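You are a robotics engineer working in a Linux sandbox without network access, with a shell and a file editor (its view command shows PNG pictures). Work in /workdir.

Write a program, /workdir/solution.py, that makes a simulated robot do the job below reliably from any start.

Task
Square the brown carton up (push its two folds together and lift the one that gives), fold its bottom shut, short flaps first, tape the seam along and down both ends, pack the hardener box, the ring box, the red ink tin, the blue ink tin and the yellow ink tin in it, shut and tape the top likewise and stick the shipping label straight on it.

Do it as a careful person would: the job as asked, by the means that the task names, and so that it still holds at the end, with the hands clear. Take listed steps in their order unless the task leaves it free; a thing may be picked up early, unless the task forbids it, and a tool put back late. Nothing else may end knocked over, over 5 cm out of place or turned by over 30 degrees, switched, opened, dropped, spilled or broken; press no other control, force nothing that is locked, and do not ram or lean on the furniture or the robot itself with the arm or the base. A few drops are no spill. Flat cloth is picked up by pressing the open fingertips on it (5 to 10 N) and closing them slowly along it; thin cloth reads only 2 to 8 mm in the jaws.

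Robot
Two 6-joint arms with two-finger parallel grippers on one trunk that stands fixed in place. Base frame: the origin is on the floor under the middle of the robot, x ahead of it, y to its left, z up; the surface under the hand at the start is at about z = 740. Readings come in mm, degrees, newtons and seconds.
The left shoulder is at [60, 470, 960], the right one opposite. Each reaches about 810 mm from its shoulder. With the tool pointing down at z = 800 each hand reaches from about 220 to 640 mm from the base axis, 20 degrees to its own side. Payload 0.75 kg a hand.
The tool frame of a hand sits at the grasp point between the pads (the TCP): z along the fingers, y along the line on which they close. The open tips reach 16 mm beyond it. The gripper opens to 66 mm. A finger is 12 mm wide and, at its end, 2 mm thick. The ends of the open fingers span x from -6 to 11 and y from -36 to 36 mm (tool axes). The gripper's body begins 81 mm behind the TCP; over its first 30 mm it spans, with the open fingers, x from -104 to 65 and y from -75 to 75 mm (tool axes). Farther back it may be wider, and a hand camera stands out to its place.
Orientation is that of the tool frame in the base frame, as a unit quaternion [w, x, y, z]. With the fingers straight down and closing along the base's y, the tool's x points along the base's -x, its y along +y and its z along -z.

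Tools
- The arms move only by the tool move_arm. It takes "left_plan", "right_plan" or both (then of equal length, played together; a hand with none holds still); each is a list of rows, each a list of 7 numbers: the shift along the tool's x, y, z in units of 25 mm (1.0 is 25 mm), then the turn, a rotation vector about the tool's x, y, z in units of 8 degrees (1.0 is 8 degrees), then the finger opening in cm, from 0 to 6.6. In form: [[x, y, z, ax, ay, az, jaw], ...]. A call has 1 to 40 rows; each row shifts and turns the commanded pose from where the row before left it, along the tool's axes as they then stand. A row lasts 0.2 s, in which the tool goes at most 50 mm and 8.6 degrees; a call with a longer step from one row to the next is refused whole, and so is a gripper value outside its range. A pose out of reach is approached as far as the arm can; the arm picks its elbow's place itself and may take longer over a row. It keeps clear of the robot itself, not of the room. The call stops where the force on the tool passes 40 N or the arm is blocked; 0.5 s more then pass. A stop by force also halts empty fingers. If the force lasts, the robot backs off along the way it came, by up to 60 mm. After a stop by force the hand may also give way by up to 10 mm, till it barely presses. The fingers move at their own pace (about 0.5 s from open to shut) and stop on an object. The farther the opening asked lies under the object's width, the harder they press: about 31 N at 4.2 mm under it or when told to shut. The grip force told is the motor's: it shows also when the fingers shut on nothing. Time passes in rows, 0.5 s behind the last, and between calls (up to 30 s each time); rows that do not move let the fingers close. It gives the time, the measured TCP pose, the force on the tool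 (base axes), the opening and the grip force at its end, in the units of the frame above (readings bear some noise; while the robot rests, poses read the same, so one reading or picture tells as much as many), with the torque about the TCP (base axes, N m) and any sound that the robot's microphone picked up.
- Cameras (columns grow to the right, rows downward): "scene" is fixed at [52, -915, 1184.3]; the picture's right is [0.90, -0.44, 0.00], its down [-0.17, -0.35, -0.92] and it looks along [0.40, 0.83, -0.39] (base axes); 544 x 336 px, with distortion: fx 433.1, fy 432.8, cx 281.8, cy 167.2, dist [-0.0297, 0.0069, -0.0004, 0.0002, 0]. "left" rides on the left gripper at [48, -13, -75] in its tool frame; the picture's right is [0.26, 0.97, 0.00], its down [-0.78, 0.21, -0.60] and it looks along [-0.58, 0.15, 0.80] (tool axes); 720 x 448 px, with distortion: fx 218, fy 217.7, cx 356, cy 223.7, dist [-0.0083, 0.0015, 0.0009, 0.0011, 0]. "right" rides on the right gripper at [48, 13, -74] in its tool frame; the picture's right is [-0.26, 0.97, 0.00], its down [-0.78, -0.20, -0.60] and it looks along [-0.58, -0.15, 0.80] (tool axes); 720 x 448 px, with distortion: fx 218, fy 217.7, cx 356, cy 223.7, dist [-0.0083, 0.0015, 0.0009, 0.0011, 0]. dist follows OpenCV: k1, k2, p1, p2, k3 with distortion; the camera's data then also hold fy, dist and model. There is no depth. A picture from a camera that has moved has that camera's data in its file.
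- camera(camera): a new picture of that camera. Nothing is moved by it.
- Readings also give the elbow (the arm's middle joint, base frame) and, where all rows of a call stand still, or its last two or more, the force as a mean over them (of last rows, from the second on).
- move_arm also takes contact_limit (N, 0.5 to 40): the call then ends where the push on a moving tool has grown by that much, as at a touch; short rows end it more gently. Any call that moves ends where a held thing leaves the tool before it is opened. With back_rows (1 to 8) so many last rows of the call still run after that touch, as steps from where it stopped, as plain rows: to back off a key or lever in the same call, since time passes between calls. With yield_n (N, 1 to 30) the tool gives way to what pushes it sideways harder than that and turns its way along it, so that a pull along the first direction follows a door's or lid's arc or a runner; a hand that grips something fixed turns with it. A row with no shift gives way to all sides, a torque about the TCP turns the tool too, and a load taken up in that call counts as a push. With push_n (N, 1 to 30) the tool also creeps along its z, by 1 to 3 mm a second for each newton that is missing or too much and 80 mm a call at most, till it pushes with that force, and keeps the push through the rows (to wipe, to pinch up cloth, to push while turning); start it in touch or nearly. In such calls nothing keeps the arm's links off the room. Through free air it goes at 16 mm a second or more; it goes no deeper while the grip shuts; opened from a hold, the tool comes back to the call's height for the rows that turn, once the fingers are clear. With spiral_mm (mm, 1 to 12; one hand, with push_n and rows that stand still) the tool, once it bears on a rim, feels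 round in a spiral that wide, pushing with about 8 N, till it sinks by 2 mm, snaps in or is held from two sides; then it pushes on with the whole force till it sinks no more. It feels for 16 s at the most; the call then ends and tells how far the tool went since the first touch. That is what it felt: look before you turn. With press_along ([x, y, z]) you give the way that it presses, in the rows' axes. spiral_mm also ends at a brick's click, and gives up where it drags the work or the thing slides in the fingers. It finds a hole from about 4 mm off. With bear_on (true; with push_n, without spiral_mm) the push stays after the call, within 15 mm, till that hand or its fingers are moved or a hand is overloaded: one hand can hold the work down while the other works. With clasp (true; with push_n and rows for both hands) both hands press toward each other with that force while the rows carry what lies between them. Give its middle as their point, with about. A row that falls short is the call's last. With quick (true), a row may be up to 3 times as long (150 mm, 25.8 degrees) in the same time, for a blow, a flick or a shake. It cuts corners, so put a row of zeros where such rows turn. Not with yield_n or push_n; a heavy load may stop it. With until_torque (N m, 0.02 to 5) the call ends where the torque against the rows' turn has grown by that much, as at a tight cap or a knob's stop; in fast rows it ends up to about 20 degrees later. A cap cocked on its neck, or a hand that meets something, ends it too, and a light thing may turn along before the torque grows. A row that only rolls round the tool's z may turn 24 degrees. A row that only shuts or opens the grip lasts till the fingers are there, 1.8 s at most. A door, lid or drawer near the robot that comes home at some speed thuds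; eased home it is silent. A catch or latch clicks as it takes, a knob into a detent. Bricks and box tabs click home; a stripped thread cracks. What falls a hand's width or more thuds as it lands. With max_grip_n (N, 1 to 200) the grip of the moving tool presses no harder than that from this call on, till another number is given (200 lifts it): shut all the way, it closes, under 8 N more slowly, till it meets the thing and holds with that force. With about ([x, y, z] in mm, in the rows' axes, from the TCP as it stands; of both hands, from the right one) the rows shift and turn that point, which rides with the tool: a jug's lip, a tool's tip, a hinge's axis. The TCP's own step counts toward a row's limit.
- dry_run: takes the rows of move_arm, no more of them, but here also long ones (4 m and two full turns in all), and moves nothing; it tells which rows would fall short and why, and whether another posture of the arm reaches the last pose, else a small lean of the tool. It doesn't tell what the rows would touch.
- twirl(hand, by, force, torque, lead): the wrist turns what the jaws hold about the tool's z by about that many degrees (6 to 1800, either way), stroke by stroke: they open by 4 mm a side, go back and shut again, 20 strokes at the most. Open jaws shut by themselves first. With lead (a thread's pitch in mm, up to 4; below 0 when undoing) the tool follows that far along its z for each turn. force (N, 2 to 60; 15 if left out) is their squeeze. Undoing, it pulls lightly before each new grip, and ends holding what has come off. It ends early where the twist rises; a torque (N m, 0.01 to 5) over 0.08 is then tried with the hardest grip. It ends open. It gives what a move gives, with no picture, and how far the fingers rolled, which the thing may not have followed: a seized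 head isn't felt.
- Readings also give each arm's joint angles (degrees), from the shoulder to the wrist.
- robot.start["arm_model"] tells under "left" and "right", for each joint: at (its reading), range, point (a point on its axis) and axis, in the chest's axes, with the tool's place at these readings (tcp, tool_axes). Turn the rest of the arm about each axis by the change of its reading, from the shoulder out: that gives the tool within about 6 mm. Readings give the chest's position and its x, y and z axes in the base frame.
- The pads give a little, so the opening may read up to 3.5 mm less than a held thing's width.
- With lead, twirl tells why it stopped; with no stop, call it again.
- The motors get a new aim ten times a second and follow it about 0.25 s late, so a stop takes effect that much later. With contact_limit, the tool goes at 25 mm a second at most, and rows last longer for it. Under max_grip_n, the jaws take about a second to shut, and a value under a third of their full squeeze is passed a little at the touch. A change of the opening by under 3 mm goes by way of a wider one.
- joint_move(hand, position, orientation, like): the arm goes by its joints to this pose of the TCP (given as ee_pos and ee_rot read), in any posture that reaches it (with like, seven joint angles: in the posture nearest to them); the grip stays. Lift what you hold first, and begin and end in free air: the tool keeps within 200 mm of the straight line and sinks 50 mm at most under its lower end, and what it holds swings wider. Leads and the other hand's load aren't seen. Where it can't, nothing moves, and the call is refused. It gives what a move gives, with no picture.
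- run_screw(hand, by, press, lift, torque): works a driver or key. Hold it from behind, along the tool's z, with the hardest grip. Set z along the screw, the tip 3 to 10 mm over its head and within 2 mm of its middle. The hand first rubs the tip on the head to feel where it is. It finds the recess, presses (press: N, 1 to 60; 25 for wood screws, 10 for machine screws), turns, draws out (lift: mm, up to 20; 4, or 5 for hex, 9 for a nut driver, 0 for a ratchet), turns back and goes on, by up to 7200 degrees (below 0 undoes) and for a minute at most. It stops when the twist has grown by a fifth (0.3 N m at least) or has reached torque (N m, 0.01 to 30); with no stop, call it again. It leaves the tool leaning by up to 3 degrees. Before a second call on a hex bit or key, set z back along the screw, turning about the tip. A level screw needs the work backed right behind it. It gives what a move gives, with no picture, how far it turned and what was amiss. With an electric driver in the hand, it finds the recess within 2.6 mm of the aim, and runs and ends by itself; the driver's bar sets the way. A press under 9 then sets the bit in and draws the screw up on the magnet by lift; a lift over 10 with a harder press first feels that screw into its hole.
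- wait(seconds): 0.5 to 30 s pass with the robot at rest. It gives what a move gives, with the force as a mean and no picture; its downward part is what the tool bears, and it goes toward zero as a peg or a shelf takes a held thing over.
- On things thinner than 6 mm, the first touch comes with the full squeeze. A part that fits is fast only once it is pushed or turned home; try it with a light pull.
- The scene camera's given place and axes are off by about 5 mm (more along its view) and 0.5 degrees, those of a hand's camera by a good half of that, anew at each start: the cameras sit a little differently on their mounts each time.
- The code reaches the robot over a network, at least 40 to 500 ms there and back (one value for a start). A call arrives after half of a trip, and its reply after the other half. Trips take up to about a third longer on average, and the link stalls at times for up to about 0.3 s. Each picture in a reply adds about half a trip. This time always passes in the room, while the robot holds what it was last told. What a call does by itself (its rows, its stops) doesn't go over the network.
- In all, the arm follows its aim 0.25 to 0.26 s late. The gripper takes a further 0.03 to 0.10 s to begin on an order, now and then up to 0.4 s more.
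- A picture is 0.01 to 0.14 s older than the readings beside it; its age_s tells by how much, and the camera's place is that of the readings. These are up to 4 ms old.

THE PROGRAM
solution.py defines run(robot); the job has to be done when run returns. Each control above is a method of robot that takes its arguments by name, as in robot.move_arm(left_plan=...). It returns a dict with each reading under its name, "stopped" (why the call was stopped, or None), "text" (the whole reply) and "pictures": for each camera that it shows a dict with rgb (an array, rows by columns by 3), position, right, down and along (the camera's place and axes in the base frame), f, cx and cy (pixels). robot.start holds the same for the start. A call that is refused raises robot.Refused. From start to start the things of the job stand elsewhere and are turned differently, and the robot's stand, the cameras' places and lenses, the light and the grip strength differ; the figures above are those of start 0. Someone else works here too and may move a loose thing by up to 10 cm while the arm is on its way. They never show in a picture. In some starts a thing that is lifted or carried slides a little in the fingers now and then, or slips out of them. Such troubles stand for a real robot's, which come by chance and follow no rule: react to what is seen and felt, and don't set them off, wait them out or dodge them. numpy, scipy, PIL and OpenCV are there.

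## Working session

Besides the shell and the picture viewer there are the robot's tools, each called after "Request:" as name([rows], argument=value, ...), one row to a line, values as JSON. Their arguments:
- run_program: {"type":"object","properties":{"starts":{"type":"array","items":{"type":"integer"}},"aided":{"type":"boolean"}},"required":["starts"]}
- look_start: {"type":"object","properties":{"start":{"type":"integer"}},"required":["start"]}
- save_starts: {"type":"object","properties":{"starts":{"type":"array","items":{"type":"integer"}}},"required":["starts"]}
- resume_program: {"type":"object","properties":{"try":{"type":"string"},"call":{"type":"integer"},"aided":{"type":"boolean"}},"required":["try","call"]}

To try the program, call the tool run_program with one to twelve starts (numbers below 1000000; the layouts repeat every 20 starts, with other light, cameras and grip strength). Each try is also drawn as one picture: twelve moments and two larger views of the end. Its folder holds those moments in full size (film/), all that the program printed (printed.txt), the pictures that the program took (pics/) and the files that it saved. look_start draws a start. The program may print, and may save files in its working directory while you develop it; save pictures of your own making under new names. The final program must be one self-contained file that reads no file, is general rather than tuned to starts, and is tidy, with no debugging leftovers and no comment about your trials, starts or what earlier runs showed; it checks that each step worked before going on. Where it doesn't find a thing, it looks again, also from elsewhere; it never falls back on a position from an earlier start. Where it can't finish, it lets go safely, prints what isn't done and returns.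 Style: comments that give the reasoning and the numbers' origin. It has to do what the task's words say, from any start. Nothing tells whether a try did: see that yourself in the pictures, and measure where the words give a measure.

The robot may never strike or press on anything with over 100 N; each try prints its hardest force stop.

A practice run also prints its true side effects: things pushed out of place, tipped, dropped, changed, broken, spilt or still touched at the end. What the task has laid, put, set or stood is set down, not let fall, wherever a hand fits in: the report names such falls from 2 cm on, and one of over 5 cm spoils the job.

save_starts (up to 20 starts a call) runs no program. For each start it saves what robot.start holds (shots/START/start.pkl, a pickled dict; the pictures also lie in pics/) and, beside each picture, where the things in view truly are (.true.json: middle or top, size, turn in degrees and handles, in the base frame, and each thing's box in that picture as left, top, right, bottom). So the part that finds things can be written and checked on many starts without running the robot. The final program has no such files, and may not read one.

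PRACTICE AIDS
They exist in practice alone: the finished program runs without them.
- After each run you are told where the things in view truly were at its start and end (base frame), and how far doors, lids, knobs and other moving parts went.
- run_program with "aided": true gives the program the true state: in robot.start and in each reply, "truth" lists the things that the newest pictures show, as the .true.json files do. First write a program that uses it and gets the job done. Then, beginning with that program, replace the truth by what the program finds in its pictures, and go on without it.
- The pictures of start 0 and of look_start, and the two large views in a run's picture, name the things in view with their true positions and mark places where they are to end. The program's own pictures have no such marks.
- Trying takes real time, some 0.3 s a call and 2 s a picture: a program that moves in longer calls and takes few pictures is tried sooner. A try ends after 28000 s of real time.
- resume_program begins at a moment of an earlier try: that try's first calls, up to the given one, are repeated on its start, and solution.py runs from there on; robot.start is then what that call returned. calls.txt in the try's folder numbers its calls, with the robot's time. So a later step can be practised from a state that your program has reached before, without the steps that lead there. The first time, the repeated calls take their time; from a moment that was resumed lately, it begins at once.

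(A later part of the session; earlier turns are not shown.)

```bash
cd /workdir && wc -l src/*.py
```

```text
   175 src/a_geom.py
   278 src/b_robot.py
   122 src/c_view.py
   224 src/d_room.py
   140 src/dev.py
    77 src/e_carton.py
   183 src/f_fit.py
   154 src/g_things.py
   255 src/h_survey.py
   180 src/i_items.py
   161 src/j_square.py
   126 src/k_turn.py
   115 src/l_flaps.py
   237 src/m_gun.py
   161 src/m_tape.py
   140 src/n_pack.py
   170 src/o_label.py
   103 src/p_job.py
  3001 total
```

```bash
cd /workdir && cat src/m_gun.py
```

```text
# ----------------------------------------------------------------------------------------------
# Handling the tape gun, with the right hand
# ----------------------------------------------------------------------------------------------

ROLLER, ROLLER_RADIUS = vec(0, 0, 31), 12.0
GUN_WEIGHT = vec(-120, 45, 29)              # where its 4 N act
TAIL = vec(-240, 34, 29)                    # held here, it swings freely between the fingers
# The tool in the gun's frame, taken as flat as the table allows. Lifted, the gun then swings in
# the jaws by up to 20 degrees, at which its handle bears on the hand.
GUN_TAKEN = Pose((-203, 33.5, 22), axes(X * sin(38) - Z * cos(38), X))
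GUN_SWUNG = [GUN_TAKEN.turned(rot_y(-swing), GUN_TAKEN @ (12 * Z)) for swing in (2, 11, 20)]
GUN_BALLS = np.array([(0, 0, 15, 14), (0, 0, 43, 14), (-35, 15, 19, 25), (-105.5, 59, 29, 60)]
                     + [(x, 34, 29, 20) for x in (-185, -215, -245, -278)], float)


def gun_balls(grip):
    return np.column_stack([grip.inv() @ GUN_BALLS[:, :3], GUN_BALLS[:, 3]])


def holds_gun(arm):
    return 15 < arm.width < 34


def sight_gun(bench, cameras=(), guesses=None):
    """Find where the gun sits in the jaws and, with other cameras, where the loaded hand is."""
    rig, arm, options = bench.rig, bench.rig.right, []
    if not holds_gun(arm):
        raise Slipped(bench.gun)
    own, others = rig.look("right"), [rig.look(camera) for camera in cameras]
    own.free[:] = 1
    for guess in guesses or [bench.gun_grip]:
        def in_hand(numbers):
            return Pose(numbers[:3], from_rotvec(numbers[3:6])) @ guess.inv()

        def parts(numbers):
            read = own.tool @ in_hand(numbers)
            true = read.moved(numbers[6:])
            return [([own], "red", [read @ HUB, read @ HANDLE_FRONT]), (others[:1], "red", [true @ HUB, true @ HANDLE]),
                    (others[1:], "red", [true @ HANDLE]), (others[1:], "tape", [true @ ROLL])]

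        numbers, agreement = fit(parts, np.r_[np.zeros(6), bench.gun_shift], [8, 2, 8, 3, 6, 3, 5, 5, 5],
                                 bench.carton.but(upper=[90] * 4).blocks, reaches=(14, 9, 5, 3))
        options.append((agreement, in_hand(numbers).inv(), numbers[6:]))
    agreement, grip, shift = roomiest(options)
    note("gun in hand", (agreement, grip.p, atan2(grip.R[0, 2], -grip.R[2, 2]), grip.inv() @ ROLLER, shift))
    if agreement < 0.5 and not guesses:
        return sight_gun(bench, cameras, GUN_SWUNG)
    bench.gun_grip, bench.gun_shift, arm.held = grip, shift, gun_balls(grip)
    arm.touch_point, arm.load_point = grip.inv() @ ROLLER, grip.inv() @ GUN_WEIGHT


def gun_grasp(bench, pose):
    """The room to take the gun where it lies, and the tool there: steeper near the robot's stand.
    It must lie on its plate with its head pointing away from the robot."""
    arm, options, above = bench.rig.right, [], (pose @ GUN_TAKEN).moved(90 * Z)
    for steeper in range(0, 40, 6):
        grasp = pose @ GUN_TAKEN.turned(rot_y(steeper), GUN_TAKEN @ (6 * Z))
        room = ease(arm, [above, above.toward(grasp, 0.5), grasp], bench.blocks(bench.gun), 50, near=inverse("right", above))[0]
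        options.append((min(room, 12) - steeper / 10, grasp))
    room, grasp = roomiest(options)
    lies_well = pose.R[2, 2] > 0.99 and pose.p[2] < TABLE + 10 and cos(pose.yaw - homeward(arm, grasp.p)) < -0.25
    return room if lies_well else -np.inf, grasp


def on_tail(gun, lean, way, sideways=0):
    """The jaws across the handle's tail, from whichever side is up. The tool leans away from the
    head and sideways; `way` tells if its y runs with the gun's or against it."""
    along, side = gun.R[:, 0], np.sign(gun.R[2, 2])
    R = axes(along * sin(lean) - side * gun.R[:, 2] * cos(lean), -way * side * along)
    return touching(gun @ TAIL, rot(along, sideways) @ R, PAD)


def laying_gun(gun, way):
    """The tool as the hanging gun is swung head first toward its place and goes down round its roller."""
    return [on_tail(gun, lean, way).moved(ahead * gun.R[:, 0] + up * Z) for lean, ahead, up in
            ((0, 130, 290), (25, 160, 280), (50, 190, 270), (50, 190, 230), (45, 120, 200), (35, 60, 150), (22, 20, 85), (10, 0, 0))]


def laying_plan(bench, way):
    """The room to lay the hanging gun down where it can be taken, that place and the first joint angles."""
    blocks, options = bench.blocks(bench.gun), []
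    for place in product((300, 350, 400), (-600, -520, -440, -360), range(-45, 46, 15)):
        pose = on_table(*place) @ Pose(TAIL * (-1, -1, 0))
        room, q = ease(bench.rig.right, laying_gun(pose, way), blocks, 30)
        if room > 0:
            swept = block(pose, (-292, 70), (-30, 115), (0, 60))
            room = min(room, gap_of_blocks([swept], blocks), gun_grasp(bench, pose)[0] + 8)
        options.append((room, pose, q))
    return roomiest(options)


def lay_gun_down(bench):
    rig, arm = bench.rig, bench.rig.right
    pose, q = best([laying_plan(bench, bench.gun_hangs)], "lay the tape gun down", -3)
    travel(rig, bench.blocks(bench.gun), right=q - arm.error(q))
    *down, last = laying_gun(pose, bench.gun_hangs)
    rig.move(right=down, step=10)
    bench.gun.pose, bench.gun_hangs, arm.load, arm.held = pose, 0, 0.0, None
    rig.move(right=last, step=6)
    rig.grip(arm, OPEN)
    rig.move(right=last.ahead(-80), step=12)
    bench.find(bench.gun)


def nudge_gun(bench):
    """With shut fingers, tip over a gun that stands on edge, best onto its plate, or draw one that
    cannot be gripped where it lies toward the free middle of the right hand's reach."""
    rig, arm, gun, options = bench.rig, bench.rig.right, bench.gun, []

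    def stroke(side, R):
        wheel, axle = gun.pose @ ROLL.mean(0), gun.pose.R[:, 2]
        if abs(axle[2]) < 0.5:
            start, shift, push = wheel + 55 * side * axle + 32 * Z, -105 * side * axle * (1, 1, 0), 0
        else:
            start, shift, push = wheel + 27 * Z, 90 * unit((vec(430, -440 + 40 * side, 0) - wheel) * (1, 1, 0)), 12
        first, last = touching(start, R), touching(start + shift, R)
        return [first.moved(80 * Z), first.moved(8 * Z), Press(first, -push * Z), Press(last, -push * Z), last.moved(80 * Z)]

    home = homeward(arm, gun.pose @ GUN_WEIGHT)
    for side, lean, spin in product((1, -1), (-10, 10, 30), range(0, 360, 45)):
        R = attitude(lean, home, home + spin)
        room, q = ease(arm, stroke(side, R), bench.blocks(gun), 0, touched=gun.blocks)
        options.append((min(room, 15) + 4 * side - lean / 20, side, R, q))
    side, R, q = best(options, "get at the tape gun", -4)
    arm.jaw = OPEN
    travel(rig, bench.blocks(), right=q - arm.error(q))
    if bench.stayed(gun, [rig.look("right"), rig.look("scene")], within=20):
        rig.grip(arm, 0, max_grip_n=15)
        rig.move(right=stroke(side, R), step=6)
        rig.grip(arm, OPEN)
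        bench.find(gun)


def hang_gun(bench):
    """Lift a gun that cannot be taken as it lies by its tail, so that it hangs head down."""
    rig, arm, gun, options = bench.rig, bench.rig.right, bench.gun, []
    home = (SHOULDER["right"] - gun.pose @ TAIL) * (1, 1, 0)
    lift = 290 * Z + (np.linalg.norm(home) - 350) / 1.5 * unit(home)
    for way in (1, -1) if abs(gun.pose.R[2, 2]) > 0.5 else ():
        laying_room = laying_plan(bench, way)[0]
        for lean, sideways in product(range(-20, 41, 10), (0, -12, 12)):
            grasp = on_tail(gun.pose, lean, way, sideways)
            room, q = ease(arm, [grasp.ahead(-70), *(grasp.moved(part * lift) for part in (0, 0.3, 0.65, 1))], bench.blocks(gun))
            options.append((min(room, laying_room, 15) - abs(lean) / 10 - abs(sideways) / 4, (lean, way, sideways), q))
    if roomiest(options)[0] < 0:
        return nudge_gun(bench)
    hold, q = best(options, "pick the tape gun up")
    arm.jaw = OPEN
    travel(rig, bench.blocks(), right=q - arm.error(q))
    if not bench.stayed(gun, [rig.look("right"), rig.look("scene")], within=20):
        return
    grasp = on_tail(gun.pose, *hold)
    if close_on_gun(rig, [grasp.ahead(-35), grasp], 16):       # at half the grip it hangs within 20 degrees of plumb
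        bench.gun_hangs, arm.load, arm.load_point = hold[1], 4.0, PAD
        rig.move(right=grasp.moved(lift), step=10)
        arm.held = np.array([(0, 0, 140, 70), (0, 0, 220, 40)], float)
        if not holds_gun(arm):
            raise Slipped(gun)


def close_on_gun(rig, approach, force):
    """Go in and grip. If the hand does not get there or finds no handle, it goes back, open."""
    arm, start = rig.right, rig.right.goal
    for goal in approach:
        if rig.move(right=goal, step=10) or np.linalg.norm(arm.pose.p - goal.p) > 14:
            break
        rig.settle(arm)
    if np.linalg.norm(arm.pose.p - approach[-1].p) < 7:
        rig.grip(arm, 0, max_grip_n=force)
    if not holds_gun(arm):
        rig.grip(arm, OPEN)
        rig.move(right=start)
    return holds_gun(arm)


def grasp_gun(bench):
    rig, arm, gun = bench.rig, bench.rig.right, bench.gun
    arm.jaw = 50
    travel(rig, bench.blocks(), right=(gun.pose @ GUN_TAKEN).moved(90 * Z))
    if not bench.stayed(gun, [rig.look("right"), rig.look("scene")]):
        return
    if not bench.gun_fallen and np.linalg.norm(gun.pose @ GUN_WEIGHT - bench.gun_home @ GUN_WEIGHT) > 35:
        bench.gun_home = gun.pose           # someone has put it there
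    grasp, flat = gun_grasp(bench, gun.pose)[1], gun.pose @ GUN_TAKEN
    if close_on_gun(rig, [grasp.moved(35 * Z), grasp], 200):
        bench.gun_grip, arm.load, arm.load_point = GUN_SWUNG[1], 4.0, GUN_TAKEN.inv() @ GUN_WEIGHT
        rig.move(right=flat.moved(80 * Z), step=10, turn=3)
        rig.move(right=flat.moved(120 * Z))
        sight_gun(bench, guesses=GUN_SWUNG)


def gun_slid(bench):
    """How far the jaws are from where they should hold the handle, in the gun's frame."""
    return bench.gun_grip @ (12 * Z) - GUN_TAKEN @ (12 * Z)


def take_gun(bench):
    """From however it lies. If it has slid in the jaws by a third of its handle's height, it is taken anew."""
    for _ in range(16):
        if bench.gun_hangs:
            lay_gun_down(bench)
        elif not bench.rig.right.load:
            (grasp_gun if gun_grasp(bench, bench.gun.pose)[0] > 0 else hang_gun)(bench)
        elif gun_slid(bench)[2] > 10:
            put_gun_back(bench)
        else:
            return
    raise Trouble("the tape gun could not be picked up")


def put_gun_back(bench):
    """Its head meets the table first, and it swings back in the jaws as the hand goes on down."""
    rig, arm, gun = bench.rig, bench.rig.right, bench.gun
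    gun.pose = bench.gun_home
    travel(rig, bench.blocks(gun), right=(gun.pose @ GUN_TAKEN).moved((115 + max(gun_slid(bench)[2], 0)) * Z))
    rig.settle(arm)
    sight_gun(bench)
    grasp, flat = (pose.moved(gun.pose.R @ gun_slid(bench)) for pose in (gun_grasp(bench, gun.pose)[1], gun.pose @ GUN_TAKEN))
    rig.move(right=flat.moved(60 * Z), step=8)
    if not holds_gun(arm):
        raise Slipped(gun)
    arm.load, arm.held, arm.touch_point = 0.0, None, TIP * Z
    rig.move(right=[grasp.moved(10 * Z), Press(grasp, -3 * Z)], step=8, turn=3)
    tell("gun down")
    rig.grip(arm, 50)
    rig.move(right=[arm.pose.moved(35 * Z), flat.moved(90 * Z)], step=15)
    bench.gun_fallen = not bench.stayed(gun, [rig.look("right"), rig.look("scene")], within=25)


def find_fallen_gun(bench):
    rig, arm = bench.rig, bench.rig.right
    bench.gun.pose = on_table(*(arm.pose @ arm.load_point)[:2], 0) @ Pose(GUN_WEIGHT * (-1, -1, 0))
    arm.load, arm.held, arm.touch_point, bench.gun_hangs, bench.gun_fallen = 0.0, None, TIP * Z, 0, True
    rig.grip(arm, OPEN)
    bench.find(bench.gun)
```

```bash
cd /workdir && cat src/p_job.py && cat src/m_tape.py
```

```text
# ----------------------------------------------------------------------------------------------
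# The job
# ----------------------------------------------------------------------------------------------

def shut_short_flaps(bench):
    """If the second pinch feels wrong too, the long flaps will show whether the short ones are in."""
    for _ in range(3):
        if fold_short_flaps(bench, taping_place(bench, bench.carton)) and min(bench.carton.upper[:2]) > 70:
            return


def shut_long_flaps(bench):
    """From 36 degrees on, the open fingers can span both flaps and hold them down."""
    for _ in range(3):
        if min(bench.carton.upper[2:]) > 37:
            return
        bend_long_flaps(bench, 89)
    if min(bench.carton.upper[2:]) < 34:
        raise Trouble("the long flaps do not shut")


def tape_end(bench):
    """The first strip counts if its two tails were both heard and seen, a later one if either."""
    first = True
    for _ in range(5):
        if bench.tails_heard is None:
            if taping_room(bench, bench.carton, GUN_SWUNG[1])[0] < -2:
                move_carton(bench, taping_place(bench, bench.carton))
            shut_long_flaps(bench)
            take_gun(bench)
            tape_seam(bench)
            put_gun_back(bench)
        if bench.tails_heard is not None:
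            holding, seen = tape_shown(bench)
            heard, bench.tails_heard = bench.tails_heard, None
            if holding and (heard and seen if first else heard or seen):
                return
            first = False
    raise Trouble("the tape does not hold the seam")


def tidy_up(bench):
    for _ in range(3):
        if bench.gun_hangs or bench.gun_fallen and not bench.rig.right.load:
            take_gun(bench)
        if not bench.rig.right.load:
            return
        put_gun_back(bench)


def let_go(bench):
    """After trouble: ease off, draw both hands up, and set down what they still hold."""
    rig = bench.rig
    for arm in rig.arms.values():
        arm.bias = np.zeros(6)
        if arm.held is None:
            arm.jaw = min(arm.width + 20, OPEN)
        with suppress(Trouble):
            rig.move(**{arm.side: arm.pose}, step=8)
            for _ in range(4):
                if gap_to_blocks(balls_of(arm), [TABLE_BLOCK, *bench.blocks(bench.gun)]) < 25:
                    rig.move(**{arm.side: arm.goal.ahead(-12).moved(30 * Z)}, step=10)
    with suppress(Trouble):
        if bench.in_hand and not lost(bench):
            put_aside(bench)
    with suppress(Trouble):
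        if rig.right.load and not holds_gun(rig.right):
            find_fallen_gun(bench)
        if rig.right.load or bench.tails_heard is not None:
            tidy_up(bench)


STEPS = [("finding the things", Bench.survey), ("making room", clear_space), ("squaring the carton up", square_up),
         ("turning its bottom up", stand_on_end), ("folding the bottom's short flaps", shut_short_flaps),
         ("folding its long flaps", shut_long_flaps), ("taping the bottom", tape_end),
         ("turning the carton upright", turn_upright), ("opening it wide", flare), ("packing the five items", pack),
         ("folding the top's short flaps", shut_short_flaps), ("folding its long flaps", shut_long_flaps),
         ("taping the top", tape_end), ("laying the label on", place_label), ("pressing it on straight", press_label),
         ("putting the tape gun back", tidy_up)]


def done(bench, step):
    """Each step goes on from where things stand, so after trouble it can be tried again."""
    for _ in range(4):
        try:
            step(bench)
            return True
        except Trouble as trouble:
            print(f"Trouble: {trouble}.")
            trace()
            let_go(bench)
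    return False


def run(robot):
    bench = Bench(Rig(robot))
    for k, (_, step) in enumerate(STEPS):
        if not done(bench, step):
            print("Not done: " + ", ".join(name for name, _ in STEPS[k:]) + ".")
            return
    print("The carton is packed, taped at bottom and top, and labelled.")


# ----------------------------------------------------------------------------------------------
# Taping. The right hand runs the gun up the +x end wall, along the seam and down the other end.
# ----------------------------------------------------------------------------------------------

FIRST_TAIL, LAST_TAIL = 54.0, 64.0          # how far under the top the roller starts and ends
# The handle's elevation at the first end, on top and at the other end, where the blade would meet
# the wall from 46 degrees on.
STEEP, UPRIGHT, TRAILING = 87.0, 78.0, 34.0
PRIED = 1.1     # degrees that the gun turns in the jaws for each newton that it pushes on a wall
SIDE_X, TOP_Z = HALF_LENGTH + ROLLER_RADIUS, HALF_HEIGHT + ROLLER_RADIUS


def gun_at(carton, x, z, elevation):
    """The gun with its roller's middle over the seam, its handle raised on the leading side."""
    return carton.pose @ touching(vec(x, 0, z), axes(-Y, X * cos(elevation) - Z * sin(elevation)), ROLLER)


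def hand_at(carton, grip, x, z, elevation, push=0):
    push = push + np.zeros(3)
    return Press(gun_at(carton, x, z, elevation) @ grip.turned(rot_z(PRIED * push[0])), carton.pose.R @ push)


def across_seam(carton, height):
    """The open fingers, one on each long flap, near the end that is taped last."""
    return carton.pose @ touching(vec(-70, 0, HALF_HEIGHT + height), attitude(33, 180, 180), TOE)


def beside_seam(carton, height):
    return carton.pose @ touching(vec(-20, 60, HALF_HEIGHT + height), attitude(33, 90, 270), HEEL)


def taping_room(bench, carton, grip):
    rig, blocks, low = bench.rig, bench.blocks(bench.carton, bench.gun), HALF_HEIGHT - LAST_TAIL
    stroke = [(SIDE_X + 35, low, STEEP), (SIDE_X, HALF_HEIGHT - 12, STEEP - 4, -6 * X), (SIDE_X + 5, TOP_Z + 15, STEEP - 4),
              (0, TOP_Z, UPRIGHT), (-100, TOP_Z, 70), (-SIDE_X - 8, TOP_Z, TRAILING), (-SIDE_X, low, TRAILING, 6 * X),
              (-SIDE_X - 25, low, 80)]
    room, q = ease(rig.right, [hand_at(carton, grip, *spot) for spot in stroke], blocks, 22, gun_balls(grip))
    return min(room, ease(rig.left, [across_seam(carton, 70), across_seam(carton, 0), beside_seam(carton, 30)], blocks)[0]), q


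def taping_place(bench, carton):
    """Once its bottom is shut, the carton is also to be labelled there."""
    options = []
    for place in product(range(325, 410, 15), range(-120, -55, 15), (-22, -28, -34, -40)):
        carton = carton.at(*place)
        room = min(footing(bench, carton), pinch_plan(bench, [carton])[0] + 5,
                   *(taping_room(bench, carton, grip)[0] for grip in GUN_SWUNG[::2]))
        options.append((room - np.linalg.norm(place - vec(365, -85, -26)) / 15, vec(*place)))
    if carton.lower[0]:
        options = [(min(room, label_plan(bench, carton.but(upper=[90] * 4).at(*place))[0]) + room / 20, place)
                   for room, place in options if room > -5]
    return best(options, "tape the carton", -5)[0]


def hold_down(rig, pose, heights):
    """The left hand comes down on pose(height), harder and harder."""
    rig.work(left=[Press(pose(height), -push * Z) for height, push in heights])


def roll(bench, *spots, step=6):
    """Take the roller through spots: x, z, elevation and push, in the carton's frame. Gives what
    was heard on the way."""
    rig, carton = bench.rig, bench.carton.but(pose=bench.carton.pose.moved(-bench.gun_shift))
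    rig.heard = ""
    stopped = rig.move(right=[hand_at(carton, bench.gun_grip, *spot) for spot in spots], step=step, turn=min(step / 2, 3))
    tell(str(np.round(spots[-1][:3])))
    if not holds_gun(rig.right):
        raise Slipped(bench.gun)
    if stopped:
        raise Trouble(f"the tape gun was stopped ({stopped})")
    return rig.heard


def along_wall(bench, end, *spots):
    """Roll between two depths under the top, at their elevations. Gives whether two stretches of
    tape were heard in a row; till then it is tried again, harder and farther down."""
    heard = ""
    for push, deeper in ((6, 1), (7.5, 1.15), (9, 1.25)):
        start, finish = ((HALF_HEIGHT - deeper * depth, elevation) for depth, elevation in spots)
        roll(bench, (end * (SIDE_X + 7), *start))
        bench.rig.settle(bench.rig.right)
        heard += roll(bench, (end * SIDE_X, *start, -end * push * X), step=3)
        heard += roll(bench, (end * SIDE_X, *finish, -end * push * X), step=3)
        roll(bench, (end * (SIDE_X + 2), *finish), step=3)
        if re.search(r"rip\W*rip", heard):
            return True
    return False


def tape_seam(bench):
    """The tape sticks only where the roller presses it with over 3 N, and is then heard ripping
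    off the roll. The roller would catch on the flaps' cut ends, so it goes round both edges in the
    air, which draws the tape tight over them. Notes whether tape was heard on both end walls."""
    rig, carton, left, right = bench.rig, bench.carton, bench.rig.left, bench.rig.right
    low, inner = HALF_HEIGHT - LAST_TAIL, HALF_LENGTH - 12
    left.jaw = OPEN
    q = taping_room(bench, carton, bench.gun_grip)[1]
    travel(rig, bench.blocks(bench.gun), left=across_seam(carton, 85), right=q - right.error(q))
    if not bench.carton_stayed():
        return
    rig.move(left=across_seam(carton, 68), step=9)
    rig.settle(left, within=1, tries=3)
    hold_down(rig, lambda height: across_seam(carton, height), ((50, 0), (35, 2), (18, 7), (0, 15)))
    sight_gun(bench, ("scene", "left"))
    first = along_wall(bench, 1, (FIRST_TAIL, STEEP), (13, STEEP - 4))
    roll(bench, (SIDE_X + 2, TOP_Z + 10, STEEP - 4), (inner, TOP_Z + 10, UPRIGHT))
    sight_gun(bench, ("scene", "left"))
    roll(bench, (inner, TOP_Z + 6, UPRIGHT))
    rig.settle(right)
    roll(bench, (inner, TOP_Z, UPRIGHT, -10 * Z), (15, TOP_Z, UPRIGHT, -10 * Z))
    # The roller and the tape now keep the flaps shut, while the left hand makes way.
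    rig.move(left=[across_seam(carton, 0), across_seam(carton, 25), beside_seam(carton, 25)], step=15)
    hold_down(rig, lambda height: beside_seam(carton, height), ((10, 0), (0, 15)))
    sight_gun(bench)
    roll(bench, (-inner - 6, TOP_Z, 66, -10 * Z))
    roll(bench, (-inner - 6, TOP_Z + 6, 66), (-SIDE_X - 8, TOP_Z + 2, TRAILING))
    sight_gun(bench, ("scene",))
    last = along_wall(bench, -1, (20, TRAILING), (LAST_TAIL, TRAILING))
    # Tipped up and drawn away, the gun parts the tape.
    roll(bench, (-SIDE_X - 30, low, 65), (-SIDE_X - 70, HALF_HEIGHT, 80), (-SIDE_X - 60, TOP_Z + 55, 80), step=10)
    rig.move(left=[beside_seam(carton, 0), beside_seam(carton, 60)], step=15)
    bench.carton, bench.tails_heard = carton.but(upper=[90] * 4), first and last
    # It leaves over the clear table; by the joints alone it would swing high and wide.
    weight = right.goal @ right.load_point
    rig.move(right=right.goal.moved(0.6 * (bench.gun_home @ GUN_WEIGHT - weight) * (1, 1, 0)), step=22)


def tape_share(carton, view, face, stretch):
    """On how much of a stretch along a face's x the view shows tape: some colour differs from
    the card's to both sides by 12 %. None if the view does not show the face."""
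    along, across = np.meshgrid(np.arange(*stretch, 4.0), np.arange(-40, 41, 4.0))
    points = carton.pose @ face @ np.stack([along, across, 0 * along], -1)
    pixels, off = view.project(points), np.abs(across[:, 0])
    facing = unit(view.pose.p - points.mean((0, 1))) @ (carton.pose @ face).R[:, 2]
    if facing < 0.3 or (view.inside(pixels) * sample(view.free, pixels)).mean() < 0.9:
        return None
    colours = np.log(sample(np.float32(view.rgb), pixels) + 2)
    contrast = np.abs(np.median(colours[off < 13], axis=0) - np.median(colours[off > 31], axis=0)).max(1)
    note("tape", (view.camera, facing, contrast[::1 + len(contrast) // 14] * 100))
    return np.mean(contrast > 0.12)


def tape_shown(bench):
    """Whether the long flaps stay shut with tape along their seam, and whether no end wall is seen
    without tape on its upper 45 mm. The seam is judged in the best view, since tape may glare."""
    rig, views = bench.rig, bench.views_round(bench.carton.pose.p)
    carton, ends, others = bench.sight_standing((1, 1, 15, 15), views), {}, None
    seam = max(tape_share(carton, view, Pose(HALF_HEIGHT * Z), (-100, 101)) or 0 for view in views)
    if min(carton.upper[2:]) < 70 or seam < 0.85:
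        return False, False
    for side, k in END_OF.items():
        # Only between the fingers can a camera look so nearly level with the tool pointing down.
        arm, wall = rig.arms[side], carton.wall(k)
        ends[side] = bench.viewpoint(arm, wall @ (25 * Z), wall.yaw, 55, 230, others, unit(-15 * Z - arm.eye.p))
        others = balls_of(arm, ends[side])
    travel(rig, bench.blocks(), **ends)
    tails = [tape_share(carton, rig.look(side), Pose(R=rot_z(180 * k)) @ Pose((HALF_LENGTH, 0, HALF_HEIGHT), rot_y(90)), (9, 46))
             for side, k in END_OF.items()]
    return True, all(share is None or share > 0.65 for share in tails)
```

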